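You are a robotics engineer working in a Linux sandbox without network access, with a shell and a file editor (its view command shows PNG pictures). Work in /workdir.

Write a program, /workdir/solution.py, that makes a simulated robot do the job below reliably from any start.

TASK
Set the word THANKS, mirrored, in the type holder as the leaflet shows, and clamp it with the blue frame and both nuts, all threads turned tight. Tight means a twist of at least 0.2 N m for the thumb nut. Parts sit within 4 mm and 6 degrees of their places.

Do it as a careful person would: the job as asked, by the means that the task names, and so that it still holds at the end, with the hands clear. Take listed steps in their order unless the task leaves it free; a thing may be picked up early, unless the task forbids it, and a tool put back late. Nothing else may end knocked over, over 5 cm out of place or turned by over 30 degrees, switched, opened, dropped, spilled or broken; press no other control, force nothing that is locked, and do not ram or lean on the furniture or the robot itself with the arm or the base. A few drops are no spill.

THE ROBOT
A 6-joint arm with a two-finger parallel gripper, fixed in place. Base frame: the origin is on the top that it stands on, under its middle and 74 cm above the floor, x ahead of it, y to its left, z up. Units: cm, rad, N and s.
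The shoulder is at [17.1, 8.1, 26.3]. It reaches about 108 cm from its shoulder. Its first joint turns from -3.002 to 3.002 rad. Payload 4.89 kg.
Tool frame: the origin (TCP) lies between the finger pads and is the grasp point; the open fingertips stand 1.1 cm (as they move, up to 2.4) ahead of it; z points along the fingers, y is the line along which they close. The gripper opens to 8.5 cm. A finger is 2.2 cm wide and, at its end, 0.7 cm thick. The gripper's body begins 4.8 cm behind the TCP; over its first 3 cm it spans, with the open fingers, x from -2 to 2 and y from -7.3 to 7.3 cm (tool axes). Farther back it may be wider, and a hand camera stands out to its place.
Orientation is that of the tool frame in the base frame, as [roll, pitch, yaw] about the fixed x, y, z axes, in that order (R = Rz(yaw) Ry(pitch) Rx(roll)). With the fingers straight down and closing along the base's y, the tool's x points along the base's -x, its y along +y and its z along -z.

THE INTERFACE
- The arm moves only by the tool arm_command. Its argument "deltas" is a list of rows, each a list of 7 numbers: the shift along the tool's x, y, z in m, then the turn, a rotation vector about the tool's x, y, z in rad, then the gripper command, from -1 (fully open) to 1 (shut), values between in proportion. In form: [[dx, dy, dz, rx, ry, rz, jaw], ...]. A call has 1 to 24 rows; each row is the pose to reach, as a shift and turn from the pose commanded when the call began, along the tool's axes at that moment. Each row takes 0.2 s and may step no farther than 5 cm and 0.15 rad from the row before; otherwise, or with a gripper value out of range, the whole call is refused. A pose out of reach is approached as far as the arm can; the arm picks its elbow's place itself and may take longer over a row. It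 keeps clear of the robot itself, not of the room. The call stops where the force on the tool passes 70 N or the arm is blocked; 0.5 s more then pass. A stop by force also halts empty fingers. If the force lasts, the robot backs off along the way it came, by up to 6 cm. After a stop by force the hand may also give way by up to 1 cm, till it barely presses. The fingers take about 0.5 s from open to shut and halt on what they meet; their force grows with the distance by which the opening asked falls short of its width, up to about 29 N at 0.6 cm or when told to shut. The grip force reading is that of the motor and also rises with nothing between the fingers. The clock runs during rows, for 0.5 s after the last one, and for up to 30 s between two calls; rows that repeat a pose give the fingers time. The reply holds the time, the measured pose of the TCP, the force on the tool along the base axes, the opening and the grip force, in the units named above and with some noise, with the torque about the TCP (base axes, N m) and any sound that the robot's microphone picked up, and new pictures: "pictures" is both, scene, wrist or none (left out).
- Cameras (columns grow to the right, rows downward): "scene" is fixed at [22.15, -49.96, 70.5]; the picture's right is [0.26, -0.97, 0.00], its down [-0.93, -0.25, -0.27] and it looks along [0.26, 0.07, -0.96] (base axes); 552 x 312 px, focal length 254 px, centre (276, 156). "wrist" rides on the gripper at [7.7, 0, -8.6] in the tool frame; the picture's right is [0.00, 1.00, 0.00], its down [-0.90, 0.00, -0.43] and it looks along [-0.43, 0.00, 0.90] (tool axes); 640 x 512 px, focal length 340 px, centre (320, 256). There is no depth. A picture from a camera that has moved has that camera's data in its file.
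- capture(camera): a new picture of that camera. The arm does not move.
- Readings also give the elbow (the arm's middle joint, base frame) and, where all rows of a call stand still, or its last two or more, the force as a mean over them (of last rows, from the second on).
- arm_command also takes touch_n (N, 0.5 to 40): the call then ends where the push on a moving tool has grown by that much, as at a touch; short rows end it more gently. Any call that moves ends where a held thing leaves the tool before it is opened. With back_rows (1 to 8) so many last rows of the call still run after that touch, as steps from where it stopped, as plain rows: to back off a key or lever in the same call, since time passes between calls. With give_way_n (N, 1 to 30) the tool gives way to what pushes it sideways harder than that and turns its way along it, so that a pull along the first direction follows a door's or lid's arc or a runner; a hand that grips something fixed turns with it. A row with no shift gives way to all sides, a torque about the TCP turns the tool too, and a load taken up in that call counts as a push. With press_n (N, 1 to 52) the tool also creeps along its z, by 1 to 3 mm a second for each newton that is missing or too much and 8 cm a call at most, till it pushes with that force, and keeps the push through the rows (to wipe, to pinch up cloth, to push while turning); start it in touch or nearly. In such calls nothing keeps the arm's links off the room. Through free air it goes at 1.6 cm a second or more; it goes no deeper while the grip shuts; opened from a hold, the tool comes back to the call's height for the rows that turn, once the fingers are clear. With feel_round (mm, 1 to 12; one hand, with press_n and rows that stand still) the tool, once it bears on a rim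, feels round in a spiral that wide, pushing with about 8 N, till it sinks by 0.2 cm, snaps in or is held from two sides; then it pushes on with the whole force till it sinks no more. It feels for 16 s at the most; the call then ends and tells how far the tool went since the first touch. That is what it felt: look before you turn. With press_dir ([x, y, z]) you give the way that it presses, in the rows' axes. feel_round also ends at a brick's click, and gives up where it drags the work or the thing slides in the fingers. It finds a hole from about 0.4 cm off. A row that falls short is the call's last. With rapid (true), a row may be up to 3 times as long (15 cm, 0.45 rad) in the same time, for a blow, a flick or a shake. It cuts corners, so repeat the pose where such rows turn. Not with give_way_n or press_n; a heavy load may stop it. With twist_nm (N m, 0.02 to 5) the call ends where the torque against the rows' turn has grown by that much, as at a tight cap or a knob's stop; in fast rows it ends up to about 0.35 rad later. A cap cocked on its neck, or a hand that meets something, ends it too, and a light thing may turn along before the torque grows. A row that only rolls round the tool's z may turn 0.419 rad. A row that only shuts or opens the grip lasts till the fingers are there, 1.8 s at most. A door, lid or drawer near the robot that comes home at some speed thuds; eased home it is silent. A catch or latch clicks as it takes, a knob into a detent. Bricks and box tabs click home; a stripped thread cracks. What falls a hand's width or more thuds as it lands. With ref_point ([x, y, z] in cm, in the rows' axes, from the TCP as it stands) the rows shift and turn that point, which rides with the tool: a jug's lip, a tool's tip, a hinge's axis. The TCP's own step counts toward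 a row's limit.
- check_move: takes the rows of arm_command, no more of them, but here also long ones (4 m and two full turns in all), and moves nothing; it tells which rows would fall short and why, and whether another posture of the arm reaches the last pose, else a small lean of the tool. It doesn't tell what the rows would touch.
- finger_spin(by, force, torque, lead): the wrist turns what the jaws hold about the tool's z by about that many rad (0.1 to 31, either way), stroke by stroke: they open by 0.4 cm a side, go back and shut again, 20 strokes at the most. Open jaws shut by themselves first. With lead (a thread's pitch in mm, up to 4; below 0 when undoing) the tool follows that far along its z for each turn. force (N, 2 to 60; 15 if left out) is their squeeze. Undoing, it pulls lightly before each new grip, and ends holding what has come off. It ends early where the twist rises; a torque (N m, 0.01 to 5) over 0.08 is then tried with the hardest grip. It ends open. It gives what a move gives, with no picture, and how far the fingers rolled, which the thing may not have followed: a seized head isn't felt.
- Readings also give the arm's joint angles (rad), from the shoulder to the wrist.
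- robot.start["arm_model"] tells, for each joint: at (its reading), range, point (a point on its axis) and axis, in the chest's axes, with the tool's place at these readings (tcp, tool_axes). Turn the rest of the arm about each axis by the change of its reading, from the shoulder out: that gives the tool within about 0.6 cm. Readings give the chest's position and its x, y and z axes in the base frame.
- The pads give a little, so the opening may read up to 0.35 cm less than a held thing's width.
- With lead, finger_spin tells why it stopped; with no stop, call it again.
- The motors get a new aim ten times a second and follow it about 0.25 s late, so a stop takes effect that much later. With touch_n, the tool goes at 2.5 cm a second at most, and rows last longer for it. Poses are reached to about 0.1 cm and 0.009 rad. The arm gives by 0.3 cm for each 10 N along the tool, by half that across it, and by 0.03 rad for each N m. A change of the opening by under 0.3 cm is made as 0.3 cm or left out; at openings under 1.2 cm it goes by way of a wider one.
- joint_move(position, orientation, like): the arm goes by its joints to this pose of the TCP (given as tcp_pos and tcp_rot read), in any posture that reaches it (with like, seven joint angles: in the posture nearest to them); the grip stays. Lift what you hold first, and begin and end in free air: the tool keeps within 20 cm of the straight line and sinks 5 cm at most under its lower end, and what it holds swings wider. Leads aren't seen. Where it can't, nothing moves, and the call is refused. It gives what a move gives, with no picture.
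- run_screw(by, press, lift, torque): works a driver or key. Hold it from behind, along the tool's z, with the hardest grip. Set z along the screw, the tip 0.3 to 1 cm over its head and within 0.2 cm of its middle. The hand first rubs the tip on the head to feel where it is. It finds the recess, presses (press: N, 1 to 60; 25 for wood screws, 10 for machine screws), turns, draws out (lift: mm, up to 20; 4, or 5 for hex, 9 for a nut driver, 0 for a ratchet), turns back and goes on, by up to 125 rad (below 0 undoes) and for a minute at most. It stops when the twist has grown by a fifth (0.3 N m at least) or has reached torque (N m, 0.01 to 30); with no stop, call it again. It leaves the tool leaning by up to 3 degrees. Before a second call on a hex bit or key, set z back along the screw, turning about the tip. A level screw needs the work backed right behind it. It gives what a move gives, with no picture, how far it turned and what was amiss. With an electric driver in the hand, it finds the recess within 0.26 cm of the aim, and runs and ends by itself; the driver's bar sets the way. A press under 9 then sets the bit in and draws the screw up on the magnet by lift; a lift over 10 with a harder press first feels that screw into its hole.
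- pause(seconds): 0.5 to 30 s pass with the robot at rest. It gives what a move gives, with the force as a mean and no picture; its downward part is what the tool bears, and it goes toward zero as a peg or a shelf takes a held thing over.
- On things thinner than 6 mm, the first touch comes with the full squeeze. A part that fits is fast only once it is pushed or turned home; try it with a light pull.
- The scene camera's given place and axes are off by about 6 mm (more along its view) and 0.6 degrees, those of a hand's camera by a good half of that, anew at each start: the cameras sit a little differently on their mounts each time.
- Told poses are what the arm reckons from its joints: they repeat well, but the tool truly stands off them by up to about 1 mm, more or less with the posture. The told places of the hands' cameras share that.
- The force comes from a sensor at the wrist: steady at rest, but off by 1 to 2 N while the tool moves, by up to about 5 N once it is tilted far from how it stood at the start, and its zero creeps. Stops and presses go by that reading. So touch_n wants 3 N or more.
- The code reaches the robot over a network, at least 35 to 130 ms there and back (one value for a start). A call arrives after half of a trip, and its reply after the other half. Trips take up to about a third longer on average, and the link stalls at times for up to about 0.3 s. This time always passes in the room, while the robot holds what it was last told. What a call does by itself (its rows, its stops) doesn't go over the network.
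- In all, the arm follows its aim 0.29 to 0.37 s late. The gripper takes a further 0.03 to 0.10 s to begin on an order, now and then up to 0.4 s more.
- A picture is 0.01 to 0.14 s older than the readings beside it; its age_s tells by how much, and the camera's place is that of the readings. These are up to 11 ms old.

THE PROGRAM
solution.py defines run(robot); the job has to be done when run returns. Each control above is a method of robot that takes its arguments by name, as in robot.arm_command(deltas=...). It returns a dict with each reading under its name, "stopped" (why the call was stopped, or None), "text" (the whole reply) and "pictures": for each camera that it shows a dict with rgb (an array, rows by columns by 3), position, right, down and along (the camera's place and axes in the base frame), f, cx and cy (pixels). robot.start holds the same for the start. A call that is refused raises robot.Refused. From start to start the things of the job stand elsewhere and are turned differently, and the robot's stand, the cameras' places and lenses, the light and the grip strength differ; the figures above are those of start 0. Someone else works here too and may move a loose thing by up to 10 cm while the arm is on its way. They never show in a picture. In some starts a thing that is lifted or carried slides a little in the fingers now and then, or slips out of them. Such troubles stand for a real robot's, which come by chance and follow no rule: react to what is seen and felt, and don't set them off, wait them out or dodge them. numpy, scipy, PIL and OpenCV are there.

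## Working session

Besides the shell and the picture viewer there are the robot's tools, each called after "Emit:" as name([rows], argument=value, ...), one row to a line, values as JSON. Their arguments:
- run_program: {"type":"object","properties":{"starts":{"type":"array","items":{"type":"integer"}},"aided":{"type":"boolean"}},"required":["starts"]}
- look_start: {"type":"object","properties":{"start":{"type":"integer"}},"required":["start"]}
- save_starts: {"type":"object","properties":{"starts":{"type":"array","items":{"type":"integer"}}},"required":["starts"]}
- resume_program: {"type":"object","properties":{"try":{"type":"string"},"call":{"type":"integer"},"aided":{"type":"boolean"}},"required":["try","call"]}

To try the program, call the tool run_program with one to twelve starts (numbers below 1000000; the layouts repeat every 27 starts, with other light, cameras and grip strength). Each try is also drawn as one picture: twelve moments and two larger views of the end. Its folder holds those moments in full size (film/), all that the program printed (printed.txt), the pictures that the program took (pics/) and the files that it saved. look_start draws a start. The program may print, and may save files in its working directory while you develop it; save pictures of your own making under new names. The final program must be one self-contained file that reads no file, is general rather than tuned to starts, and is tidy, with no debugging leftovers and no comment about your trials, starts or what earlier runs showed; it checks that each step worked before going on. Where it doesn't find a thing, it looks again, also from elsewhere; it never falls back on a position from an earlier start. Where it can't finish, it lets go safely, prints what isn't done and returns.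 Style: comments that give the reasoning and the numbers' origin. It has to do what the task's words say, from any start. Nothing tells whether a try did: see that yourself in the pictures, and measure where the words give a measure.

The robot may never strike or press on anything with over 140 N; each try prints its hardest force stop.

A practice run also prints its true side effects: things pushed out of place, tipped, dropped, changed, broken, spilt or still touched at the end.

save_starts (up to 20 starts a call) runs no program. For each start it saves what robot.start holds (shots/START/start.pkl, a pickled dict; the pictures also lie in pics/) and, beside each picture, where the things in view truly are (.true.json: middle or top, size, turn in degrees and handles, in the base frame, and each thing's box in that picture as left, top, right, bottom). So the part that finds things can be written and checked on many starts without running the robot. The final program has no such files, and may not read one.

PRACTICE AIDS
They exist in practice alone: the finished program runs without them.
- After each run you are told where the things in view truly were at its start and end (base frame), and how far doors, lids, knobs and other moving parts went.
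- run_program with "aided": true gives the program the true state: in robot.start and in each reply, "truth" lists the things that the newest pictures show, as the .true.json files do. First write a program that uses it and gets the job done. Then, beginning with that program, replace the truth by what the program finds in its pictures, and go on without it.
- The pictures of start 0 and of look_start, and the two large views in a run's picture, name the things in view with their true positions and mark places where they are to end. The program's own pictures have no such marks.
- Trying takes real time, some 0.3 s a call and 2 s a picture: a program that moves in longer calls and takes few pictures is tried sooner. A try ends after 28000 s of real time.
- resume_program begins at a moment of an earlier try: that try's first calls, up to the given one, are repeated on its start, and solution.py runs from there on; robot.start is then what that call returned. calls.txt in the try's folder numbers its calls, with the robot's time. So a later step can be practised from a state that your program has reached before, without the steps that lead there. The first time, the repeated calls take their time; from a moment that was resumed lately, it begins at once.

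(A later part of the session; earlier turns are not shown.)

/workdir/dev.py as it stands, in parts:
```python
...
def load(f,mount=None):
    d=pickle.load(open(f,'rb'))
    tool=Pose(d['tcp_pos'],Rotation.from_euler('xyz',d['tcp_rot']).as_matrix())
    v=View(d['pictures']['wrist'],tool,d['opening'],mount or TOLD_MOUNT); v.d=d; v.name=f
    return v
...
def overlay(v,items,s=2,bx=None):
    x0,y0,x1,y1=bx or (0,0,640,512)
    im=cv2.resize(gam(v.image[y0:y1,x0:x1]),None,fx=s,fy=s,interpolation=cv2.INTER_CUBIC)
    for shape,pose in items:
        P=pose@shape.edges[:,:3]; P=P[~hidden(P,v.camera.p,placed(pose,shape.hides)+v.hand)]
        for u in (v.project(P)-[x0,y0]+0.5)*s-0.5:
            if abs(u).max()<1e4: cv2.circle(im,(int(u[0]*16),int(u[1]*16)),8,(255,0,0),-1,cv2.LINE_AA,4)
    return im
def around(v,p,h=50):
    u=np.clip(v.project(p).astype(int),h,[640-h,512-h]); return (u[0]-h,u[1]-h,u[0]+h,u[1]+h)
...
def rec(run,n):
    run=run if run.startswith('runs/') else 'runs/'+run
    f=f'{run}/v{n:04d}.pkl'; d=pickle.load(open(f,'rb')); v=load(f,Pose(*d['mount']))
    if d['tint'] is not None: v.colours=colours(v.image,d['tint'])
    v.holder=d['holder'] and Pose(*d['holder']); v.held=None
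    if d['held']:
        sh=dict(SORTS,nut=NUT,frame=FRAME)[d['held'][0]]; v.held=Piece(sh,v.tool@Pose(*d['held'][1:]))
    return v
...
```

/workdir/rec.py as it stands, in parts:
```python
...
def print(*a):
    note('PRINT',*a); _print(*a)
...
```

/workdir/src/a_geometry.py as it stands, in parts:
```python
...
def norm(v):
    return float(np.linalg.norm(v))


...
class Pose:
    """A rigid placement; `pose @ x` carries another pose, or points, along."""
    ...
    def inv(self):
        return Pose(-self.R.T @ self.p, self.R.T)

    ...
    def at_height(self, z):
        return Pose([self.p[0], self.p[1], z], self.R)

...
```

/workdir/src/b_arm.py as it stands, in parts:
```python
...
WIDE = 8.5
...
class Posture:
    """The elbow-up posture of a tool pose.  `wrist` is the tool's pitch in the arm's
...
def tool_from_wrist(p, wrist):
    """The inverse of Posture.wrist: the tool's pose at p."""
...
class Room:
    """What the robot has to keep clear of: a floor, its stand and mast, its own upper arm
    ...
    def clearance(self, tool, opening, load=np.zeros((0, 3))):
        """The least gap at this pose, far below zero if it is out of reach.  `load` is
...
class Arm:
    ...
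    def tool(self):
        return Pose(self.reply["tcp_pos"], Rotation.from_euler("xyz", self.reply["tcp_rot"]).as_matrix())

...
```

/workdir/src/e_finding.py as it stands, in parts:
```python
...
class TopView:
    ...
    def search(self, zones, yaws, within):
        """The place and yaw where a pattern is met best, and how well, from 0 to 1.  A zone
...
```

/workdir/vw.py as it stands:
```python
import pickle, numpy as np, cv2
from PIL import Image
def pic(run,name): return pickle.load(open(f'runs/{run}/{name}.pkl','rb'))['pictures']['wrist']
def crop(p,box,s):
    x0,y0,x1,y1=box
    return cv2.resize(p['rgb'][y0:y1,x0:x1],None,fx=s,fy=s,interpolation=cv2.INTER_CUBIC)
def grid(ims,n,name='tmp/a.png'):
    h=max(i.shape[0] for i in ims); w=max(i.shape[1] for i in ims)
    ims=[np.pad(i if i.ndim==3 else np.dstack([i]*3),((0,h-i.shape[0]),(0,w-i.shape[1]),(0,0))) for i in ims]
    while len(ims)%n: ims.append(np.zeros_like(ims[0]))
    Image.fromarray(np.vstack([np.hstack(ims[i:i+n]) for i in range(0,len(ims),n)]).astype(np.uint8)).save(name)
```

Emit:
run_program(starts=[6,7,8,15,19,20,21,25], aided=true)

```text
start 6: the program crashed; ended at 913 s after 438 calls; force stops 0; side effects: none; picture: runs/023_start6/film.png
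truly, at the start (base frame, cm): type holder middle [23.2, -54.5, 1.6], turned 105.0 degrees; brass letter s middle [47.7, -69.3, 1.3], turned 98.0 degrees; brass letter k middle [26.6, -84.4, 2.1], turned -21.0 degrees; brass letter n middle [44.5, -80.5, 1.3], turned -170.0 degrees; brass letter a middle [10.2, -83.6, 1.3], turned -48.0 degrees; brass letter h middle [14.1, -77.9, 1.3], turned -94.0 degrees; brass letter t middle [18.1, -85.8, 1.3], turned 125.0 degrees; steel spacer middle [39.8, -61.9, 1.1], turned -91.0 degrees; clamp frame middle [21.2, -34.6, 1.5], turned -179.0 degrees; thumb nut middle [37.8, -32.9, 0.7], turned 89.0 degrees; thumb nut middle [30.5, -19.5, 0.7], turned -85.0 degrees; frame rest middle [21.2, -34.6, 0.6], turned -179.0 degrees; nesting box lid middle [26.5, -1.0, 0.7], turned 92.0 degrees
truly, at the end (base frame, cm): type holder middle [23.2, -54.5, 1.6], turned 105.0 degrees; brass letter s middle [29.7, -58.7, 2.1], turned 105.0 degrees; brass letter k middle [20.3, -62.9, 1.3], turned 96.0 degrees; brass letter n middle [44.4, -28.6, 1.3], turned -135.0 degrees; brass letter a middle [31.0, -61.3, 2.7], turned 133.0 degrees; brass letter h middle [43.6, -55.2, 1.3], turned -135.0 degrees; brass letter t middle [23.6, -62.1, 0.9], turned -121.0 degrees; clamp frame middle [21.2, -34.6, 1.5], turned -179.0 degrees; thumb nut middle [37.8, -32.9, 0.7], turned 89.0 degrees; leaflet middle [-4.2, -46.3, 13.3], turned 87.0 degrees; frame rest middle [21.2, -34.6, 0.6], turned -179.0 degrees; brass letter l middle [24.1, -80.5, 2.1], turned 90.0 degrees
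Traceback (most recent call last):
  File "solution.py", line 1940, in run
    try: _run(_R[0])
         ~~~~^^^^^^^
  File "solution.py", line 1980, in _run
    job.fetch(shape,seat); job.put_aside(); ok=True; break
    ~~~~~~~~~^^^^^^^^^^^^
  File "solution.py", line 1582, in fetch
    piece = self.locate(shape)
  File "solution.py", line 1488, in locate
    self.note_spots(TopView(self.look_at(np.r_[last[:2], 1.5], 3, 18), self.hiders()))
    ~~~~~~~~~~~~~~~^^^^^^^^^^^^^^^^^^^^^^^^^^^^^^^^^^^^^^^^^^^^^^^^^^^^^^^^^^^^^^^^^^^
  File "solution.py", line 1388, in note_spots
    for colour in ("brass", "dark", "grey") for rank, point in top.spots(colour, self.floor(top))
                                                               ~~~~~~~~~^^^^^^^^^^^^^^^^^^^^^^^^^
  File "solution.py", line 808, in spots
    score = cv2.filter2D(self.share(colour, z), -1, core / core.sum() - rim / rim.sum())
cv2.error: OpenCV(4.12.0) :-1: error: (-5:Bad argument) in function 'filter2D'
> Overload resolution failed:
>  - src is not a numpy array, neither a scalar
>  - Expected Ptr<cv::UMat> for argument 'src'

start 7: the program crashed; ended at 1622 s after 727 calls; force stops 0; side effects: none; picture: runs/023_start7/film.png
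truly, at the start (base frame, cm): type holder middle [38.1, -51.6, 1.6], turned -1.0 degrees; brass letter s middle [28.9, -74.8, 2.1], turned 11.0 degrees; brass letter k middle [47.0, -63.3, 1.3], turned 115.0 degrees; brass letter n middle [51.9, -88.6, 1.3], turned 115.0 degrees; brass letter a middle [35.2, -81.5, 2.1], turned -91.0 degrees; brass letter h middle [21.7, -45.9, 1.3], turned 68.0 degrees; brass letter t middle [16.4, -64.1, 1.3], turned -148.0 degrees; steel spacer middle [37.3, -65.3, 1.1], turned -57.0 degrees; clamp frame middle [36.9, -33.2, 1.5], turned 156.0 degrees; thumb nut middle [46.2, -23.1, 0.7], turned 72.0 degrees; thumb nut middle [16.5, -30.5, 0.7], turned -26.0 degrees; frame rest middle [36.9, -33.2, 0.6], turned 156.0 degrees; nesting box lid middle [31.5, -1.0, 0.7], turned 92.0 degrees
truly, at the end (base frame, cm): type holder middle [38.1, -51.6, 1.6], turned -1.0 degrees; brass letter s middle [32.3, -56.7, 2.1], turned -1.0 degrees; brass letter k middle [45.5, -47.2, 1.3], turned 0.0 degrees; brass letter n middle [31.5, -64.1, 1.3], turned -55.0 degrees; brass letter a middle [50.4, -16.5, 1.3], turned 135.0 degrees; brass letter h middle [30.8, -41.9, 1.3], turned 45.0 degrees; brass letter t middle [41.3, -56.9, 2.1], turned -99.0 degrees; steel spacer middle [35.8, -54.1, 2.0], turned -91.0 degrees; clamp frame middle [36.9, -33.2, 1.5], turned 156.0 degrees; thumb nut middle [29.2, -51.6, 1.3], turned -1.0 degrees; thumb nut middle [24.4, -66.9, 0.7], turned -26.0 degrees; leaflet middle [2.3, -53.3, 13.3], turned 90.0 degrees; frame rest middle [36.9, -33.2, 0.6], turned 156.0 degrees; nesting box lid middle [31.5, -1.0, 0.7], turned 92.0 degrees
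Trying again: the S slipped out of the fingers.
Trying again: the T slipped out of the fingers.
Trying again: the spacer is no longer where it was seen.
Trying again: the spacer is no longer where it was seen.
Traceback (most recent call last):
  File "solution.py", line 1940, in run
    try: _run(_R[0])
         ~~~~^^^^^^^
  File "solution.py", line 1960, in _run
    try: job.attempt(job.fetch,shape,seat)
         ~~~~~~~~~~~^^^^^^^^^^^^^^^^^^^^^^
  File "solution.py", line 1863, in attempt
    return step(*arguments)
  File "solution.py", line 1582, in fetch
    piece = self.locate(shape)
  File "solution.py", line 1488, in locate
    self.note_spots(TopView(self.look_at(np.r_[last[:2], 1.5], 3, 18), self.hiders()))
    ~~~~~~~~~~~~~~~^^^^^^^^^^^^^^^^^^^^^^^^^^^^^^^^^^^^^^^^^^^^^^^^^^^^^^^^^^^^^^^^^^^
  File "solution.py", line 1388, in note_spots
    for colour in ("brass", "dark", "grey") for rank, point in top.spots(colour, self.floor(top))
                                                               ~~~~~~~~~^^^^^^^^^^^^^^^^^^^^^^^^^
  File "solution.py", line 808, in spots
    score = cv2.filter2D(self.share(colour, z), -1, core / core.sum() - rim / rim.sum())
cv2.error: OpenCV(4.12.0) :-1: error: (-5:Bad argument) in function 'filter2D'
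> Overload resolution failed:
>  - src is not a numpy array, neither a scalar
>  - Expected Ptr<cv::UMat> for argument 'src'

start 8: the program ran to its end; ended at 1414 s after 704 calls; force stops 0; side effects: none; picture: runs/023_start8/film.png
truly, at the start (base frame, cm): type holder middle [31.0, -62.8, 1.6], turned 2.0 degrees; brass letter a middle [50.7, -48.7, 1.3], turned 61.0 degrees; brass letter h middle [52.8, -77.8, 1.3], turned 47.0 degrees; brass letter t middle [38.1, -50.4, 1.3], turned 176.0 degrees; clamp frame middle [35.3, -35.5, 1.5], turned 171.0 degrees; thumb nut middle [36.4, -22.2, 0.7], turned -13.0 degrees; nesting box lid middle [31.5, -6.0, 0.7], turned 92.0 degrees; frame rest middle [35.3, -35.5, 0.6], turned 171.0 degrees; nesting box lid middle [39.0, 8.5, 0.7], turned 94.0 degrees; nesting box middle [31.0, 10.5, 1.2], turned 95.0 degrees
truly, at the end (base frame, cm): type holder middle [31.0, -62.8, 1.6], turned 2.0 degrees; brass letter n middle [42.2, -58.0, 1.3], turned -89.0 degrees; brass letter a middle [23.2, -52.0, 1.3], turned 0.0 degrees; brass letter t middle [22.8, -43.9, 0.9], turned 1.0 degrees; steel spacer middle [49.9, -29.2, 1.1], turned -46.0 degrees; clamp frame middle [35.3, -35.5, 1.5], turned 171.0 degrees; thumb nut middle [31.2, -46.4, 0.7], turned 79.0 degrees; frame rest middle [35.3, -35.5, 0.6], turned 171.0 degrees; leaflet middle [-0.4, -67.8, 13.3], turned 91.0 degrees; nesting box lid middle [31.5, -6.0, 0.7], turned 92.0 degrees; type board middle [32.0, -87.2, 0.6], turned 86.0 degrees
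Trying again: the nut is no longer where it was seen.

start 15: the program ran to its end; ended at 1663 s after 848 calls; force stops 0; side effects: none; picture: runs/023_start15/film.png
truly, at the start (base frame, cm): type holder middle [28.6, -53.4, 1.6], turned 92.0 degrees; brass letter s middle [16.7, -50.6, 1.3], turned -19.0 degrees; brass letter k middle [28.9, -80.9, 2.1], turned 1.0 degrees; brass letter n middle [42.2, -87.7, 1.3], turned 104.0 degrees; brass letter a middle [25.4, -74.8, 2.1], turned 170.0 degrees; brass letter h middle [10.7, -78.9, 1.3], turned 161.0 degrees; brass letter t middle [20.5, -83.4, 2.1], turned -89.0 degrees; steel spacer middle [3.2, -80.8, 1.1], turned 169.0 degrees; clamp frame middle [29.1, -34.2, 1.5], turned -173.0 degrees; thumb nut middle [40.7, -20.8, 0.7], turned 71.0 degrees; thumb nut middle [41.1, -59.4, 0.7], turned -118.0 degrees; leaflet middle [-6.1, -52.7, 13.3], turned 104.0 degrees; frame rest middle [29.1, -34.2, 0.6], turned -173.0 degrees
truly, at the end (base frame, cm): type holder middle [28.6, -53.4, 1.6], turned 92.0 degrees; brass letter s middle [34.0, -58.5, 2.1], turned -89.0 degrees; brass letter k middle [34.0, -56.8, 2.1], turned 91.0 degrees; brass letter n middle [24.8, -46.2, 1.3], turned -180.0 degrees; brass letter a middle [41.7, -67.2, 1.3], turned 180.0 degrees; brass letter h middle [23.2, -61.6, 1.3], turned 0.0 degrees; brass letter t middle [41.6, -43.8, 1.3], turned -45.0 degrees; steel spacer middle [17.8, -58.7, 1.1], turned 90.0 degrees; clamp frame middle [29.1, -34.2, 1.5], turned -173.0 degrees; thumb nut middle [33.6, -48.7, 1.5], turned 162.0 degrees; thumb nut middle [26.2, -55.4, 1.3], turned 3.0 degrees; frame rest middle [29.1, -34.2, 0.6], turned -173.0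 degrees; type board middle [26.3, -77.5, 0.6], turned 91.0 degrees; brass letter l middle [19.9, -77.5, 2.1], turned 91.0 degrees; brass letter e middle [32.7, -77.4, 2.1], turned 91.0 degrees; leaflet middle [-6.1, -52.7, 13.3], turned 104.0 degrees

start 19: the program crashed; ended at 10 s after 10 calls; force stops 0; side effects: none; picture: runs/023_start19/film.png
truly, at the start (base frame, cm): type holder middle [23.9, -57.0, 1.6], turned 180.0 degrees; brass letter s middle [20.2, -88.4, 2.1], turned 88.0 degrees; brass letter k middle [34.0, -87.9, 2.1], turned -106.0 degrees; brass letter n middle [27.4, -88.4, 2.1], turned 138.0 degrees; brass letter a middle [43.7, -54.1, 1.3], turned -73.0 degrees; brass letter h middle [44.0, -74.7, 1.3], turned -75.0 degrees; brass letter t middle [42.1, -68.5, 1.3], turned -135.0 degrees; steel spacer middle [46.4, -60.7, 1.1], turned 168.0 degrees; clamp frame middle [34.4, -35.3, 1.5], turned -163.0 degrees; thumb nut middle [47.1, -48.0, 0.7], turned 15.0 degrees; thumb nut middle [24.6, -20.5, 0.7], turned 25.0 degrees; leaflet middle [-2.9, -68.3, 13.3], turned 98.0 degrees
truly, at the end (base frame, cm): type holder middle [23.9, -57.0, 1.6], turned 180.0 degrees; brass letter s middle [20.2, -88.4, 2.1], turned 88.0 degrees; brass letter k middle [34.0, -87.9, 2.1], turned -106.0 degrees; brass letter n middle [27.4, -88.4, 2.1], turned 138.0 degrees; brass letter a middle [43.7, -54.1, 1.3], turned -73.0 degrees; brass letter h middle [44.0, -74.7, 1.3], turned -75.0 degrees; brass letter t middle [42.1, -68.5, 1.3], turned -135.0 degrees; steel spacer middle [46.4, -60.7, 1.1], turned 168.0 degrees; clamp frame middle [34.4, -35.3, 1.5], turned -163.0 degrees; thumb nut middle [47.1, -48.0,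 0.7], turned 15.0 degrees; thumb nut middle [24.6, -20.5, 0.7], turned 25.0 degrees; leaflet middle [-2.9, -68.3, 13.3], turned 98.0 degrees
Trying again: the arm could not reach a pose.
Trying again: the arm could not reach a pose.
Trying again: the arm could not reach a pose.
Trying again: the arm could not reach a pose.
Trying again: the arm could not reach a pose.
Trying again: the arm could not reach a pose.
Trying again: the arm could not reach a pose.
Trying again: the arm could not reach a pose.
Trying again: the arm could not reach a pose.
Trying again: the arm could not reach a pose.
Traceback (most recent call last):
  File "solution.py", line 1940, in run
    try: _run(_R[0])
         ~~~~^^^^^^^
  File "solution.py", line 1946, in _run
    job=Job(robot); job.attempt(job.take_stock)
                    ~~~~~~~~~~~^^^^^^^^^^^^^^^^
  File "solution.py", line 1867, in attempt
    raise Trouble(last)
<run_path>.Trouble: the arm could not reach a pose

start 20: the program ran to its end; ended at 1609 s after 740 calls; force stops 0; side effects: none; picture: runs/023_start20/film.png
truly, at the start (base frame, cm): type holder middle [26.9, -63.5, 1.6], turned 103.0 degrees; brass letter s middle [36.8, -86.4, 2.1], turned -162.0 degrees; brass letter k middle [30.4, -87.4, 2.1], turned 20.0 degrees; brass letter n middle [44.6, -74.1, 1.3], turned 24.0 degrees; brass letter a middle [49.7, -80.1, 1.3], turned -93.0 degrees; brass letter h middle [49.6, -92.4, 1.3], turned 79.0 degrees; brass letter t middle [50.2, -61.1, 1.3], turned 46.0 degrees; steel spacer middle [41.4, -83.6, 1.9], turned -128.0 degrees; clamp frame middle [40.6, -40.3, 1.5], turned 159.0 degrees; thumb nut middle [42.1, -28.5, 0.7], turned 15.0 degrees; thumb nut middle [47.9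, -67.0, 0.7], turned 141.0 degrees; leaflet middle [0.0, -57.7, 13.3], turned 88.0 degrees; frame rest middle [40.6, -40.3, 0.6], turned 159.0 degrees
truly, at the end (base frame, cm): type holder middle [26.9, -63.5, 1.6], turned 103.0 degrees; brass letter s middle [33.2, -67.9, 2.1], turned 103.0 degrees; brass letter k middle [32.9, -66.1, 2.1], turned 103.0 degrees; brass letter n middle [32.4, -64.1, 2.1], turned 103.0 degrees; brass letter a middle [23.7, -44.8, 1.3], turned -90.0 degrees; brass letter h middle [24.2, -60.4, 1.3], turned 114.0 degrees; brass letter t middle [41.7, -61.2, 1.3], turned 90.0 degrees; steel spacer middle [20.1, -62.5, 0.6], turned 57.0 degrees; clamp frame middle [40.6, -40.3, 1.5], turned 159.0 degrees; thumb nut middle [48.8, -32.4, 0.7], turned 14.0 degrees; frame rest middle [40.6, -40.3, 0.6], turned 159.0 degrees
Trying again: the spacer is no longer where it was seen.

start 21: the program ran to its end; ended at 2044 s after 887 calls; force stops 0; side effects: none; picture: runs/023_start21/film.png
truly, at the start (base frame, cm): type holder middle [21.7, -55.3, 1.6], turned 88.0 degrees; brass letter s middle [47.8, -73.4, 1.3], turned -59.0 degrees; brass letter k middle [39.1, -60.1, 1.3], turned -61.0 degrees; brass letter n middle [45.1, -63.0, 1.3], turned -109.0 degrees; brass letter a middle [34.7, -92.9, 1.3], turned -54.0 degrees; brass letter h middle [27.4, -71.7, 2.1], turned -98.0 degrees; brass letter t middle [39.7, -51.3, 1.3], turned 54.0 degrees; steel spacer middle [29.6, -81.3, 1.9], turned -29.0 degrees; clamp frame middle [32.8, -32.6, 1.5], turned -170.0 degrees; thumb nut middle [36.8, -45.0, 0.7], turned -51.0 degrees; thumb nut middle [33.8, -20.9, 0.7], turned 86.0 degrees; leaflet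 middle [-4.2, -66.4, 13.3], turned 88.0 degrees
truly, at the end (base frame, cm): type holder middle [21.7, -55.3, 1.6], turned 88.0 degrees; brass letter s middle [43.2, -40.8, 1.3], turned 90.0 degrees; brass letter k middle [18.3, -62.3, 1.3], turned 180.0 degrees; brass letter n middle [20.8, -50.1, 1.1], turned 43.0 degrees; brass letter a middle [18.2, -47.7, 1.0], turned 118.0 degrees; brass letter h middle [16.7, -52.3, 1.1], turned 77.0 degrees; brass letter t middle [25.7, -63.8, 2.7], turned 100.0 degrees; steel spacer middle [28.6, -49.4, 2.5], turned 68.0 degrees; clamp frame middle [32.8, -32.6, 1.5], turned -170.0 degrees; thumb nut middle [27.9, -46.2, 2.6], turned 35.0 degrees; thumb nut middle [31.7, -66.0, 1.3], turned 89.0 degrees; nesting box lid middle [34.0, 13.5, 0.7], turned 94.0 degrees; nesting box lid middle [26.5, -1.0, 0.7], turned 92.0 degrees; nesting box middle [26.0, 15.5, 1.2], turned 95.0 degrees; frame rest middle [32.8, -32.6, 0.6], turned -170.0 degrees; nesting box middle [18.5, 14.5, 1.6], turned 86.0 degrees
Trying again: the N could not be gripped.
Trying again: the A is no longer where it was seen.
Trying again: the spacer is no longer where it was seen.
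Trying again: the spacer could not be gripped.
Trying again: the spacer is no longer where it was seen.
Trying again: the spacer is no longer where it was seen.
Trying again: the spacer lies where the fingers cannot get at it.
Trying again: the spacer lies where the fingers cannot get at it.
Trying again: the spacer is no longer where it was seen.
Trying again: the spacer is no longer where it was seen.
Trying again: the spacer is no longer where it was seen.
Trying again: the spacer is no longer where it was seen.

start 25: the program ran to its end; ended at 1407 s after 695 calls; force stops 0; side effects: none; picture: runs/023_start25/film.png
truly, at the start (base frame, cm): type holder middle [33.2, -49.5, 1.6], turned -2.0 degrees; brass letter s middle [43.9, -66.0, 1.3], turned -76.0 degrees; brass letter k middle [20.9, -68.2, 1.3], turned -86.0 degrees; brass letter n middle [49.5, -65.3, 1.3], turned 18.0 degrees; brass letter a middle [29.7, -71.1, 2.1], turned -105.0 degrees; brass letter h middle [32.7, -91.9, 1.3], turned -40.0 degrees; brass letter t middle [52.8, -87.5, 1.3], turned 9.0 degrees; steel spacer middle [36.4, -63.9, 1.1], turned -44.0 degrees; clamp frame middle [36.5, -29.3, 1.5], turned -159.0 degrees; thumb nut middle [35.8, -17.9, 0.7], turned -26.0 degrees; thumb nut middle [15.4, -35.8, 0.7], turned -126.0 degrees; frame rest middle [36.5, -29.3, 0.6], turned -159.0 degrees; nesting box lid middle [31.5, -1.0, 0.7], turned 92.0 degrees
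truly, at the end (base frame, cm): 
Trying again: the spacer is no longer where it was seen.
Trying again: the spacer is no longer where it was seen.
```

```bash
cd /workdir; head -8 runs/023_start19/notes.txt | cut -c1-300; python3 -c "
import pickle
d=pickle.load(open('shots/19/start.pkl','rb'))
print({k:d[k] for k in d if k in('tcp_pos','tcp_rot','joint angles','elbow','chest position')})
for s in range(40):
    d=pickle.load(open(f'shots/{s}/start.pkl','rb')); print(s,d['tcp_pos'],end='; ')
"; echo; grep -h 'X RESULT' runs/023*/notes.txt | awk '{print $4,$5}' | sort | uniq -c
```

```text
1 SHORT row 4 (row 4: the arm would meet the robot's body; short by 1.2 cm and 0.14 rad) [0.01, -52.1, 31.78]
1 PRINT Trying again: the arm could not reach a pose.
2 SHORT row 1 (row 1: the arm would meet the robot's body; short by 0.6 cm and 0.07 rad) [0.01, -52.1, 31.78]
2 PRINT Trying again: the arm could not reach a pose.
3 SHORT row 1 (row 1: the arm would meet the robot's body; short by 0.6 cm and 0.07 rad) [0.01, -52.1, 31.78]
3 PRINT Trying again: the arm could not reach a pose.
4 SHORT row 1 (row 1: the arm would meet the robot's body; short by 0.6 cm and 0.07 rad) [0.01, -52.1, 31.78]
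4 PRINT Trying again: the arm could not reach a pose.
{'tcp_pos': [0.01, -52.11, 29.39], 'tcp_rot': [3.141, 0.0, -3.142], 'joint angles': [-1.943, 0.106, 0.0, 1.857, 1.963, 1.571, -1.944], 'elbow': [5.01, -4.41, 68.6], 'chest position': [0.01, 0.01, 26.29]}
0 [45.57, -31.5, 28.06]; 1 [55.1, -21.61, 30.03]; 2 [28.93, -42.0, 25.78]; 3 [-19.86, -75.02, 21.76]; 4 [29.46, -52.2, 24.68]; 5 [-1.27, -47.98, 30.83]; 6 [47.81, -25.09, 25.02]; 7 [48.13, -26.47, 27.05]; 8 [50.47, -17.7, 26.5]; 9 [56.76, -11.87, 31.65]; 10 [63.29, -11.44, 33.82]; 11 [50.98, -28.28, 26.86]; 12 [17.43, -39.83, 33.93]; 13 [46.28, -8.22, 26.99]; 14 [54.21, -13.39, 25.36]; 15 [14.98, -44.24, 32.31]; 16 [39.29, -46.04, 31.34]; 17 [-19.36, -75.17, 26.02]; 18 [4.93, -58.41, 26.23]; 19 [0.01, -52.11, 29.39]; 20 [15.24, -52.44, 33.58]; 21 [-13.11, -76.49, 27.61]; 22 [54.67, -14.57, 32.06]; 23 [14.08, -42.75, 25.9]; 24 [-0.57, -56.03, 28.03]; 25 [49.32, -27.53, 24.37]; 26 [-15.66, -76.0, 27.85]; 27 [26.55, -48.85, 26.47]; 28 [35.89, -45.86, 28.39]; 29 [32.29, -31.66, 29.15]; 30 [-15.21, -76.08, 32.97]; 31 [45.51, -17.75, 33.26]; 32 [46.9, -27.66, 33.01]; 33 [2.14, -47.55, 26.0]; 34 [-1.0, -54.57, 30.35]; 35 [46.19, -24.41, 27.0]; 36 [39.08, -43.98, 31.9]; 37 [0.01, -45.78, 26.91]; 38 [47.49, -25.23, 29.32]; 39 [26.92, -57.41, 25.08]; 
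      3 A False
      3 A True
      4 H False
      3 H True
      1 K False
      2 K True
      5 N False
      1 N True
      1 S True
      4 T False
      3 T True
      2 nut False
      9 nut True
      4 spacer False
      6 spacer True
```

```bash
cd /workdir && cat > tmp/d1.py <<'EOF'
import glob,sys,re
for f in sorted(glob.glob(f'runs/{sys.argv[1]}*/notes.txt')):
    L=open(f).read().split('\n'); i=0
    for i,l in enumerate(L):
        if ' X DROP' in l:
            j=next((j for j in range(i,len(L)) if 'X RESULT' in L[j] or 'CRASH' in L[j]),len(L)-1)
            if 'True 0' in L[j]: continue
            print('==',f[5:-10],l,'->',L[j][:40])
            for m in L[i+1:j]:
                if re.search('examined|plan|mishap|gripped True|STOPPED|SHORT|hover',m): print('    ',re.sub(r'\[.*\]','',m)[:130])
EOF
python3 tmp/d1.py 023 | head -220
```

```text
== 023_start15 804 X DROP nut -0.3 7.7 -> 848 X RESULT nut False 2
     818 examined grey 0.48 nut@(26.1,-55.2,-0.00 y-0 t0) m0.64
     818 plan nut@(26.1,-55.2,-0.00 y-0 t0) m0.64 slant 0 2.58 4.28 (18.4,-64.4,0.00 y0 t0)
     822 hover nut 0.41 0.41 
     822 X mishap the nut is no longer where it was seen
     836 examined grey 0.46 nut@(26.2,-55.0,1.06 y0 t9) m0.66
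     836 X mishap the nut lies where the fingers cannot get at it
     848 examined grey 0.49 nut@(26.6,-55.3,0.20 y6 t31) m0.63
     848 X mishap the nut lies where the fingers cannot get at it
== 023_start20 181 X DROP A -4.8 -2.4 -> 211 X RESULT A False 0
     198 examined brass 0.67 letter@(38.2,-68.7,0.84 y-172 t100) m0.53
     206 examined brass 0.5 letter@(29.9,3.8,-1.20 y5 t40) m0.57
     211 examined brass 0.49 T@(50.2,-61.1,-0.00 y46 t0) m0.86
== 023_start20 242 X DROP H 4.2 3.2 -> 262 X RESULT H False 0
     254 examined brass 0.84 letter@(23.3,-61.9,4.46 y115 t117) m0.48
     262 examined brass 0.86 letter@(38.6,-68.7,0.93 y171 t98) m0.55
== 023_start20 415 X DROP spacer 5.3 -4.0 -> 500 X RESULT spacer False 2
     433 examined brass 0.32 letter@(59.1,-63.2,-2.11 y-180 t85) m0.64
     439 examined grey 0.3 spacer@(58.8,-65.3,2.27 y-28 t76) m0.49
     439 plan spacer@(58.4,-64.2,1.49 y0 t157) m0.62 slant 22 1.2 2.9 (50.0,-27.6,1.60 y45 t103)
     442 hover spacer 0.62 0.62 
     451 X mishap the spacer could not be gripped
     465 examined grey 0.54 spacer@(58.8,-71.1,3.11 y6 t153) m0.53
     471 examined grey 0.48 spacer@(58.2,-52.8,1.49 y0 t160) m0.63
     477 examined grey 0.42 spacer@(58.9,-48.0,2.56 y0 t122) m0.58
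     477 plan spacer@(58.2,-52.8,1.49 y0 t160) m0.63 slant 33 3.0 4.7 (46.4,-54.0,0.60 y135 t90)
     481 hover spacer 0.32 0.32 
     481 X mishap the spacer is no longer where it was seen
     494 examined grey 0.42 spacer@(57.6,-45.7,0.81 y180 t140) m0.61
     500 examined grey 0.29 spacer@(58.5,-41.1,3.00 y0 t164) m0.61
     500 X mishap the spacer lies where the fingers cannot get at it
== 023_start20 514 X DROP nut -9.4 4.2 -> 561 X RESULT nut True 1
     527 examined grey 0.45 nut@(30.2,-72.3,0.16 y-1 t17) m0.74
     527 plan nut@(30.2,-72.3,0.16 y-1 t17) m0.74 slant 17 2.58 4.28 None
     530 hover nut 0.26 0.26 
     530 X mishap the nut is no longer where it was seen
     543 examined grey 1.01 nut@(23.7,-69.7,-0.00 y-0 t0) m0.84
     543 plan nut@(23.7,-69.7,-0.00 y-0 t0) m0.84 slant 0 2.58 4.28 None
     546 hover nut 0.91 0.91 
== 023_start20 645 X DROP spacer 0.2 10.6 -> 700 X RESULT spacer False 2
     659 examined dark 0.44 nut@(20.5,-63.1,-0.00 y-0 t0) m0.54
     665 examined grey 0.58 spacer@(58.7,-80.5,-1.71 y177 t38) m0.60
     671 examined grey 0.41 spacer@(58.4,-85.9,-0.72 y-0 t19) m0.62
     677 examined grey 0.26 spacer@(58.8,-77.9,2.32 y11 t155) m0.61
     677 X mishap the spacer lies where the fingers cannot get at it
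     689 examined grey 0.47 spacer@(57.5,-73.2,0.86 y166 t96) m0.58
     689 plan spacer@(58.8,-77.9,2.32 y11 t155) m0.61 slant 38 1.2 2.1 (49.6,-53.2,1.60 y45 t103)
     692 hover spacer 0.29 0.29 
     692 X mishap the spacer is no longer where it was seen
     700 X mishap the spacer lies where the fingers cannot get at it
== 023_start21 175 X DROP K -0.4 -1.2 -> 182 X RESULT K False 0
== 023_start21 219 X DROP N 8.1 2.6 -> 263 X RESULT N False 0
     231 examined brass 1.01 letter@(22.5,-49.5,3.91 y-16 t85) m0.47
     240 examined brass 0.09 letter@(26.6,-56.8,2.18 y-89 t73) m0.79
     240 plan letter@(26.6,-56.8,2.18 y-89 t73) m0.79 slant 28 1.8 3.5 (18.4,-62.4,0.00 y0 t0)
     244 hover letter 0.55 0.55 
     263 examined brass 2.0 K@(18.4,-62.3,-0.00 y-180 t0) m0.83
== 023_start21 395 X DROP H 2.7 7.3 -> 415 X RESULT H False 0
     407 examined brass 0.5 letter@(19.3,-49.3,2.37 y-149 t121) m0.30
     411 examined brass 0.48 letter@(19.3,-49.0,0.18 y57 t115) m0.44
     415 examined brass 0.32 letter@(16.7,-52.8,2.41 y-38 t67) m0.40
== 023_start21 429 X DROP T -8.3 1.0 -> 445 X RESULT T False 0
     441 examined brass 0.69 letter@(19.3,-48.8,-0.78 y37 t68) m0.39
     445 examined brass 0.57 letter@(18.1,-52.3,3.50 y125 t97) m0.48
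== 023_start21 478 X DROP spacer 6.1 -1.6 -> 549 X RESULT spacer False 2
     492 examined dark 0.47 nut@(18.8,-49.6,0.42 y2 t28) m0.55
     498 examined grey 0.13 spacer@(25.4,-44.4,0.12 y178 t120) m0.61
     498 X mishap the spacer lies where the fingers cannot get at it
     510 examined dark 0.2 nut@(19.6,-49.1,-0.15 y-1 t16) m0.60
     516 examined dark 0.18 nut@(22.4,-35.3,0.32 y-0 t8) m0.55
     522 examined grey 0.13 spacer@(27.2,-45.4,-2.63 y82 t45) m0.49
     528 examined grey 0.5 spacer@(53.9,-50.7,1.27 y-0 t161) m0.63
     534 examined grey 0.49 spacer@(52.8,-49.0,0.76 y0 t21) m0.57
     540 examined dark 0.31 spacer@(52.6,-54.1,0.03 y0 t19) m0.61
     540 X mishap the spacer lies where the fingers cannot get at it
     546 plan spacer@(52.6,-54.1,0.03 y0 t19) m0.61 slant 19 2.2 3.9000000000000004 None
     549 hover spacer 0.34 0.34 
     549 X mishap the spacer is no longer where it was seen
== 023_start21 825 X DROP nut -10.0 -1.0 -> 887 X RESULT nut False 0
     838 examined grey 0.38 nut@(31.9,-65.5,0.12 y-6 t34) m0.45
     844 examined grey 0.15 spacer@(25.7,-64.8,1.13 y-85 t83) m0.58
     850 examined grey 0.14 spacer@(26.3,-64.9,0.97 y101 t129) m0.63
     856 examined dark 0.58 spacer@(53.4,21.2,0.34 y-1 t61) m0.58
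     863 examined grey 0.56 spacer@(25.0,2.3,0.79 y2 t39) m0.60
     869 examined dark 0.55 spacer@(27.7,-34.8,1.23 y99 t23) m0.49
     875 examined grey 0.54 spacer@(52.5,9.0,2.89 y-0 t88) m0.46
     881 examined grey 0.53 spacer@(53.7,-17.1,-1.25 y-180 t49) m0.60
     887 examined dark 0.52 spacer@(53.0,-2.7,-0.25 y12 t73) m0.60
== 023_start25 142 X DROP N -8.9 0.2 -> 158 X RESULT N False 0
     158 examined brass 0.33 letter@(45.3,-27.1,-0.29 y111 t55) m0.72
== 023_start25 174 X DROP A 3.4 3.3 -> 190 X RESULT A False 0
     190 examined brass 0.63 letter@(35.0,-47.8,2.26 y165 t133) m0.64
== 023_start25 222 X DROP H 1.3 10.8 -> 243 X RESULT H False 0
     233 examined brass 0.36 letter@(35.1,-46.7,3.67 y-32 t73) m0.44
     243 examined brass 0.14 letter@(34.8,-48.3,2.27 y173 t132) m0.74
== 023_start25 280 X DROP T 8.2 -3.4 -> 378 X RESULT T True 1
     296 examined brass 0.81 letter@(43.8,-67.0,0.89 y28 t92) m0.81
     296 plan letter@(43.8,-67.0,0.89 y28 t92) m0.81 slant 2 2.2 3.9000000000000004 (25.6,-44.8,0.90 y90 t90)
     300 hover letter 0.75 0.75 
     314 plan letter@(25.6,-44.8,0.90 y90 t90) m1.00 slant 38 2.2 3.9000000000000004 (48.4,-17.2,0.00 y135 t0)
     317 hover letter 0.77 0.77 
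     319 SHORT row 3 (row 3: the arm would meet the robot's body; short by 0.3 cm and 0.0 rad) 
     319 X mishap the arm could not reach a pose
     319 plan letter@(25.6,-44.8,0.90 y90 t90) m1.00 slant 0 3.0 4.7 (48.4,-17.2,0.90 y135 t90)
     322 hover letter 0.78 0.78 
     337 plan letter@(48.4,-17.2,0.90 y135 t90) m1.00 slant 38 2.2 3.9000000000000004 (25.6,-44.8,0.00 y90 t0)
     340 hover letter 0.59 0.59 
     360 examined brass 2.0 T@(25.7,-44.8,-0.00 y-90 t0) m0.82
     360 plan T@(25.7,-44.8,-0.00 y-90 t0) m0.82 slant 0 2.2 3.9000000000000004 None
     363 hover T 0.94 0.81 
== 023_start25 554 X DROP spacer 5.2 -3.6 -> 650 X RESULT spacer True 1
     567 examined dark 0.71 spacer@(41.0,-63.0,0.51 y96 t90) m0.75
     567 plan spacer@(41.0,-63.0,0.51 y96 t90) m0.75 slant 0 2.2 3.9000000000000004 (46.0,-44.4,0.60 y90 t90)
     570 hover spacer 0.73 0.73 
     584 plan spacer@(46.0,-44.4,0.60 y90 t90) m1.00 slant 52 2.2 3.9000000000000004 (30.4,-62.8,0.00 y-90 t0)
     588 hover spacer 0.71 0.71 
     598 STOPPED stopped in row 18: the held thing left the tool; the commanded pose is now the measured one  0.0
     600 X mishap the spacer slipped out of the fingers
     614 examined dark 0.64 spacer@(30.9,-61.1,0.58 y-7 t86) m0.77
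     614 plan spacer@(30.9,-61.1,0.58 y-7 t86) m0.77 slant 41 2.2 3.1 (39.6,-38.0,0.00 y-90 t0)
     617 hover spacer 0.62 0.62 
     632 plan spacer@(39.6,-38.0,0.00 y-90 t0) m1.00 slant 0 2.2 3.9000000000000004 None
     635 hover spacer 0.71 0.71 
== 023_start6 166 X DROP N 10.6 -1.5 -> 183 X RESULT N False 0
     183 examined brass 0.75 letter@(32.7,-41.2,2.42 y120 t179) m0.74
== 023_start6 199 X DROP A -8.5 -0.6 -> 260 X RESULT A False 0
     211 examined brass 0.23 letter@(22.5,-71.7,0.31 y-89 t98) m0.31
     220 examined brass 0.86 letter@(32.7,-41.2,2.46 y121 t178) m0.78
     220 plan letter@(32.7,-41.2,2.46 y121 t178) m0.78 slant 36 2.2 3.9000000000000004 (40.8,-40.4,1.60 y0 t103)
     223 hover letter 0.77 0.77 
     237 plan letter@(40.8,-40.4,1.60 y0 t103) m1.00 slant 43 2.2 3.9000000000000004 (44.4,-28.4,0.00 y45 t0)
     240 hover letter 0.69 0.69 
     260 examined brass 2.0 N@(44.4,-28.5,-0.00 y44 t0) m0.83
== 023_start6 371 X DROP T -1.7 4.9 -> 388 X RESULT T False 0
     388 examined brass 0.55 letter@(22.6,-62.0,0.05 y-79 t27) m0.56
== 023_start6 420 X DROP spacer 2.3 -1.5 -> 438 CRASH Traceback (most recent call la
     434 examined grey 0.52 spacer@(4.5,-42.3,3.72 y-12 t178) m0.68
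     434 plan spacer@(4.5,-42.3,3.72 y-12 t178) m0.68 slant 30 3.0 4.7 (36.8,-48.4,0.60 y-90 t90)
     437 hover spacer 0.32 0.32 
     437 X mishap the spacer is no longer where it was seen
== 023_start7 214 X DROP N -4.5 -3.4 -> 255 X RESULT N False 0
     229 examined brass 1.0 letter@(31.5,-64.1,2.45 y126 t179) m0.73
     238 examined brass 0.36 letter@(30.1,-30.1,0.00 y-21 t33) m0.67
     246 examined brass 0.32 letter@(58.9,-45.3,2.36 y2 t169) m0.58
     255 examined brass 0.27 letter@(46.5,-95.9,4.09 y-178 t151) m0.62
== 023_start7 357 X DROP H -0.8 4.5 -> 474 X RESULT H True 1
     373 examined brass 0.31 letter@(33.6,-51.4,1.39 y-30 t78) m0.74
     373 plan letter@(33.6,-51.4,1.39 y-30 t78) m0.74 slant 40 2.1 3.8 (30.8,-42.0,0.00 y0 t0)
     376 hover letter 0.69 0.69 
     385 STOPPED stopped in row 2: the held thing left the tool; the commanded pose is now the measured one  0.0
     387 X mishap the letter slipped out of the fingers
     404 examined brass 1.06 letter@(26.1,-45.2,1.08 y141 t92) m0.84
     412 examined brass 1.08 letter@(31.6,-64.1,2.46 y-54 t179) m0.72
     416 examined brass 0.65 letter@(49.8,-18.2,1.08 y-5 t80) m0.47
     424 examined brass 0.28 letter@(58.7,-58.1,0.98 y0 t42) m0.49
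     432 examined brass 0.26 letter@(28.8,-30.8,-0.83 y-28 t72) m0.66
     432 plan letter@(26.1,-45.2,1.08 y141 t92) m0.84 slant 47 2.2 3.9000000000000004 (32.4,-41.2,0.00 y-135 t0)
     436 hover letter 0.75 0.75 
     456 examined brass 2.0 H@(32.4,-41.2,-0.00 y-134 t0) m0.83
     456 plan H@(32.4,-41.2,-0.00 y-134 t0) m0.83 slant 0 2.2 3.9000000000000004 None
     459 hover H 0.95 0.78 
== 023_start7 548 X DROP T 8.7 0.8 -> 577 X RESULT T False 0
     564 examined brass 1.0 letter@(31.6,-64.1,2.46 y126 t179) m0.73
     573 examined brass 0.33 letter@(29.0,-29.2,-1.10 y-126 t50) m0.68
     577 examined brass 0.27 letter@(50.7,-18.2,2.33 y2 t157) m0.27
== 023_start7 591 X DROP spacer -0.5 3.4 -> 663 X RESULT spacer False 2
     604 examined grey 0.58 spacer@(45.2,-95.0,3.52 y-91 t179) m0.58
     610 examined grey 0.26 spacer@(56.9,-95.0,3.42 y180 t80) m0.59
     610 plan spacer@(50.2,-94.8,3.54 y90 t174) m0.61 slant 43 2.2 3.9000000000000004 (47.6,-8.8,0.60 y-45 t90)
     613 hover spacer 0.12 0.12 
     613 X mishap the spacer is no longer where it was seen
     626 examined grey 0.43 spacer@(59.1,-87.0,1.05 y-180 t45) m0.53
     632 examined grey 0.37 spacer@(38.7,-96.0,1.23 y126 t109) m0.48
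     638 examined grey 0.95 nut@(16.5,-30.5,-0.00 y0 t0) m0.82
     645 examined grey 0.23 spacer@(42.2,-96.4,1.36 y-91 t144) m0.62
     645 X mishap the spacer lies where the fingers cannot get at it
     657 examined grey 0.44 spacer@(35.6,-96.0,0.42 y-90 t10) m0.63
     663 examined grey 0.4 spacer@(33.8,-95.7,0.83 y-88 t52) m0.64
     663 X mishap the spacer lies where the fingers cannot get at it
== 023_start8 176 X DROP N 0.1 7.9 -> 192 X RESULT N False 0
     192 examined brass 0.53 letter@(31.9,-59.7,0.33 y6 t23) m0.48
== 023_start8 290 X DROP H 4.9 -1.8 -> 329 X RESULT H False 0
     306 examined brass 0.75 letter@(33.0,-60.1,1.12 y-134 t92) m0.81
     306 plan letter@(33.0,-60.1,1.12 y-134 t92) m0.81 slant 47 2.2 3.9000000000000004 (42.0,-58.0,0.00 y-90 t0)
     309 hover letter 0.63 0.63 
     329 examined brass 2.0 N@(42.2,-58.0,-0.00 y91 t0) m0.79
== 023_start8 344 X DROP T -2.9 -3.8 -> 408 X RESULT T False 1
     359 examined brass 1.04 letter@(24.3,-75.1,0.92 y-157 t92) m0.78
     363 examined brass 0.07 H@(36.1,-69.5,1.40 y150 t0) m0.83
     363 plan letter@(24.3,-75.1,0.92 y-157 t92) m0.78 slant 2 2.5 4.2 (21.6,-44.0,0.80 y0 t90)
     366 hover letter 0.79 0.79 
     380 plan letter@(21.6,-44.0,0.80 y0 t90) m1.00 slant 45 2.2 3.9000000000000004 (48.8,-61.6,0.00 y-45 t0)
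     383 hover letter 0.46 0.46 
     383 X mishap the letter is no longer where it was seen
     400 examined brass 0.72 letter@(21.6,-44.0,0.96 y149 t93) m0.73
     408 examined brass 0.12 letter@(25.5,-34.0,-0.26 y57 t70) m0.73
== 023_start8 655 X DROP nut -10.9 -3.5 -> 704 X RESULT nut True 1
     669 examined grey 1.02 nut@(20.5,-75.6,-0.00 y-0 t0) m0.69
     669 plan nut@(20.5,-75.6,-0.00 y-0 t0) m0.69 slant 0 2.58 4.28 None
     672 hover nut 0.5 0.5 
     672 X mishap the nut is no longer where it was seen
     686 examined grey 1.0 nut@(20.5,-75.6,-0.31 y-0 t1) m0.79
     686 plan nut@(20.5,-75.6,-0.31 y-0 t1) m0.79 slant 1 2.58 4.28 None
     689 hover nut 0.78 0.78 
```

```bash
cd /workdir && cat > tmp/r1.py <<'EOF'
import sys; sys.path.insert(0,'/workdir')
from dev import *
room=Room([])
for s in (19,5,24,33,34,37,18,3,17,21):
    d=pickle.load(open(f'shots/{s}/start.pkl','rb'))
    start=Pose(d['tcp_pos'],Rotation.from_euler('xyz',d['tcp_rot']).as_matrix())
    ends=[tool_from_wrist(start.at_height(max(start.p[2], 33)).p, Posture(start).wrist + [pitch, 0, 0]) for pitch in (0, 0.15, 0.3, 0.45,-0.15,-0.3)]
    print(s,start.p,round(room.clearance(start,WIDE),1),[round(room.clearance(e,WIDE),1) for e in ends],[np.round(Posture(e).elbow,0) for e in ends[::2]], d['pictures']['scene']['position'])
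EOF
python3 tmp/r1.py; ls exp_*; grep -n -B2 -A25 'def run' exp_body*.py 2>/dev/null | head -60
```

```text
19 [ 1.000e-02 -5.211e+01  2.939e+01] -1.8 [np.float64(-1.9), np.float64(-2.0), np.float64(-2.0), np.float64(-1.7), np.float64(-1.8), np.float64(-2.0)] [array([ 5., -3., 69.]), array([ 2., -9., 68.]), array([ 6., -0., 69.])] [ 39.68 -64.97  54.58]
5 [ -1.27 -47.98  30.83] -3.0 [np.float64(-3.0), np.float64(-3.2), np.float64(-3.2), np.float64(-3.0), np.float64(-3.0), np.float64(-3.2)] [array([ 6.,  1., 69.]), array([ 3., -6., 68.]), array([ 8.,  3., 69.])] [ 21.89 -64.89  70.5 ]
24 [ -0.57 -56.03  28.03] -1.5 [np.float64(-1.7), np.float64(-1.7), np.float64(-1.5), np.float64(-1.5), np.float64(-1.4), np.float64(-1.7)] [array([ 4., -7., 68.]), array([  1., -13.,  66.]), array([ 4., -4., 69.])] [ 39.82 -49.95  70.51]
33 [  2.14 -47.55  26.  ] -1.6 [np.float64(-1.8), np.float64(-1.9), np.float64(-1.8), np.float64(-1.6), np.float64(-1.6), np.float64(-1.9)] [array([ 7.,  2., 69.]), array([ 4., -5., 68.]), array([ 8.,  4., 69.])] [ 39.9  -50.06  70.49]
34 [ -1.   -54.57  30.35] -2.1 [np.float64(-2.0), np.float64(-1.7), np.float64(-1.9), np.float64(-2.1), np.float64(-2.0), np.float64(-1.8)] [array([ 4., -5., 68.]), array([  1., -12.,  67.]), array([ 5., -3., 69.])] [ 39.78 -49.97  70.52]
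37 [ 1.000e-02 -4.578e+01  2.691e+01] -3.1 [np.float64(-3.1), np.float64(-2.8), np.float64(-2.8), np.float64(-3.1), np.float64(-3.1), np.float64(-2.8)] [array([ 7.,  3., 69.]), array([ 4., -3., 69.]), array([ 9.,  6., 68.])] [ 39.83 -50.03  70.51]
18 [  4.93 -58.41  26.23] 0.5 [np.float64(0.5), np.float64(0.7), np.float64(0.5), np.float64(0.4), np.float64(0.5), np.float64(0.6)] [array([ 4., -9., 68.]), array([  2., -15.,  66.]), array([ 4., -6., 68.])] [ 21.94 -64.88  54.49]
3 [-19.86 -75.02  21.76] 0.9 [np.float64(-0.3), np.float64(3.4), -99.0, -99.0, np.float64(-2.9), np.float64(-4.4)] [array([ -8., -25.,  57.]), array([-13., -34.,  43.]), array([ -6., -23.,  60.])] [ 39.71 -50.09  54.56]
17 [-19.36 -75.17  26.02] 0.3 [np.float64(-0.2), np.float64(3.5), -99.0, -99.0, np.float64(-2.8), np.float64(-4.2)] [array([ -8., -25.,  57.]), array([-13., -34.,  43.]), array([ -6., -23.,  60.])] [ 21.95 -64.88  70.49]
21 [-13.11 -76.49  27.61] 1.0 [np.float64(0.7), np.float64(4.1), -99.0, -99.0, np.float64(-1.5), np.float64(-2.6)] [array([ -6., -26.,  58.]), array([-10., -36.,  43.]), array([ -4., -23.,  60.])] [ 21.85 -49.95  70.5 ]
exp_body.py
exp_drop.py
exp_feel.py
exp_nut.py
exp_s3.py
1-
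2:def run(robot):
3-    import pickle
4-    arm=Arm(robot)
5-    arm.line(arm.tool.at_height(36))
6-    arm.line(Pose([45,-15,30],fingers_down(0)))
7-    lot=np.random.default_rng(1); out=[]
8-    room=Room([])
9-    n=0
10-    while n<500:
11-        p=lot.uniform([0,-40,2],[38,25,36]); w=lot.uniform([-0.5,-0.5,-3],[0.5,0.5,3])*[lot.random(),lot.random(),1]
12-        if norm(p[:2]-SHOULDER[:2])<14: continue
13-        t=tool_from_wrist(p,w); c=room.clearance(t,8.5)
14-        if c<-4 or c>9: continue
15-        n+=1
16-        poses=sweep(arm.tool,t,4.5,0.3)[-24:]
17-        rows=[[*map(float,arm.tool.step_to(q)*[0.01,0.01,0.01,1,1,1]),-1.0] for q in poses]
18-        r=robot.check_move(deltas=rows)
19-        if n<6: print(r)
20-        out.append(([(q.p,q.R) for q in poses],r['text']))
21-    pickle.dump(out,open('body.pk','wb'))
```

View /workdir/runs/023_start19/film.png

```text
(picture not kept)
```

```bash
cd /workdir && cat > tmp/s3.py <<'EOF'
import sys; sys.path.insert(0,'/workdir')
from dev import *
ims=[]
for run,n,name in (('023_start20',415,'spacer'),('023_start20',645,'spacer'),('023_start21',478,'spacer'),('023_start6',420,'spacer'),('023_start7',591,'spacer'),('023_start21',825,'nut'),('023_start15',804,'nut'),('023_start20',514,'nut')):
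    ns=[k for k in sorted(int(f[-8:-4]) for f in glob.glob(f'runs/{run}/v*.pkl')) if k>n][:3]
    V=[rec(run,k) for k in ns]
    T=[t for v in V for t in v.d['truth'] if name in t['name']]
    if not T: print(run,'not seen'); ims+=[np.zeros((270,270,3),np.uint8)]*3; continue
    t=min(T,key=lambda t:norm(np.array(t['centre'])-V[0].tool.p)); print(run,t, V[0].holder.inv()@t['centre'])
    ims+=[overlay(v,[],3,around(v,t['centre'],45)) for v in V]
Image.fromarray(np.vstack([np.hstack(ims[i:i+6]) for i in range(0,24,6)])).save('tmp/o.png')
EOF
python3 tmp/s3.py
```

```text
023_start20 {'name': 'steel spacer', 'centre': [38.5, -55.5, 1.1], 'size': [1.2, 3.0, 2.1], 'yaw': -79.0, 'tilt': 180, 'foot_top_z': [0.0, 2.1]} [ 5.17267233 -7.88254497  1.10492277]
023_start20 {'name': 'steel spacer', 'centre': [20.1, -62.5, 0.6], 'size': [1.2, 3.0, 2.1], 'yaw': 57.0, 'tilt': 90, 'foot_top_z': [0.0, 1.2]} [ 2.46118231 11.61642138  0.60679319]
023_start21 {'name': 'steel spacer', 'centre': [28.6, -49.4, 2.5], 'size': [1.2, 3.0, 2.1], 'yaw': 68.0, 'tilt': 0, 'foot_top_z': [1.5, 3.6]} [ 6.1587389  -1.45455982  2.50009889]
023_start6 {'name': 'steel spacer', 'centre': [28.5, -50.6, 2.3], 'size': [1.2, 3.0, 2.1], 'yaw': -79.0, 'tilt': 23, 'foot_top_z': [0.8, 3.9]} [ 2.39346542 -0.77842667  2.30258372]
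023_start7 {'name': 'steel spacer', 'centre': [35.8, -54.1, 2.0], 'size': [1.2, 3.0, 2.1], 'yaw': -91.0, 'tilt': 91, 'foot_top_z': [1.3, 2.8]} [-2.28863662  2.68828681  2.00362047]
023_start21 {'name': 'thumb nut', 'centre': [31.7, -66.0, 1.3], 'size': [2.6, 2.6, 1.3], 'yaw': 89.0, 'tilt': 90, 'foot_top_z': [-0.4, 3.0]} [-10.33526304  -5.07633587   1.29983294]
023_start15 {'name': 'thumb nut', 'centre': [26.2, -55.4, 1.3], 'size': [2.6, 2.6, 1.3], 'yaw': 3.0, 'tilt': 90, 'foot_top_z': [-0.5, 3.1]} [-1.88158146  7.70675003  1.29881081]
023_start20 {'name': 'thumb nut', 'centre': [30.1, -72.4, 0.8], 'size': [2.6, 2.6, 1.3], 'yaw': -96.0, 'tilt': 16, 'foot_top_z': [-0.3, 1.9]} [-9.42301506  4.08140546  0.80525726]
```

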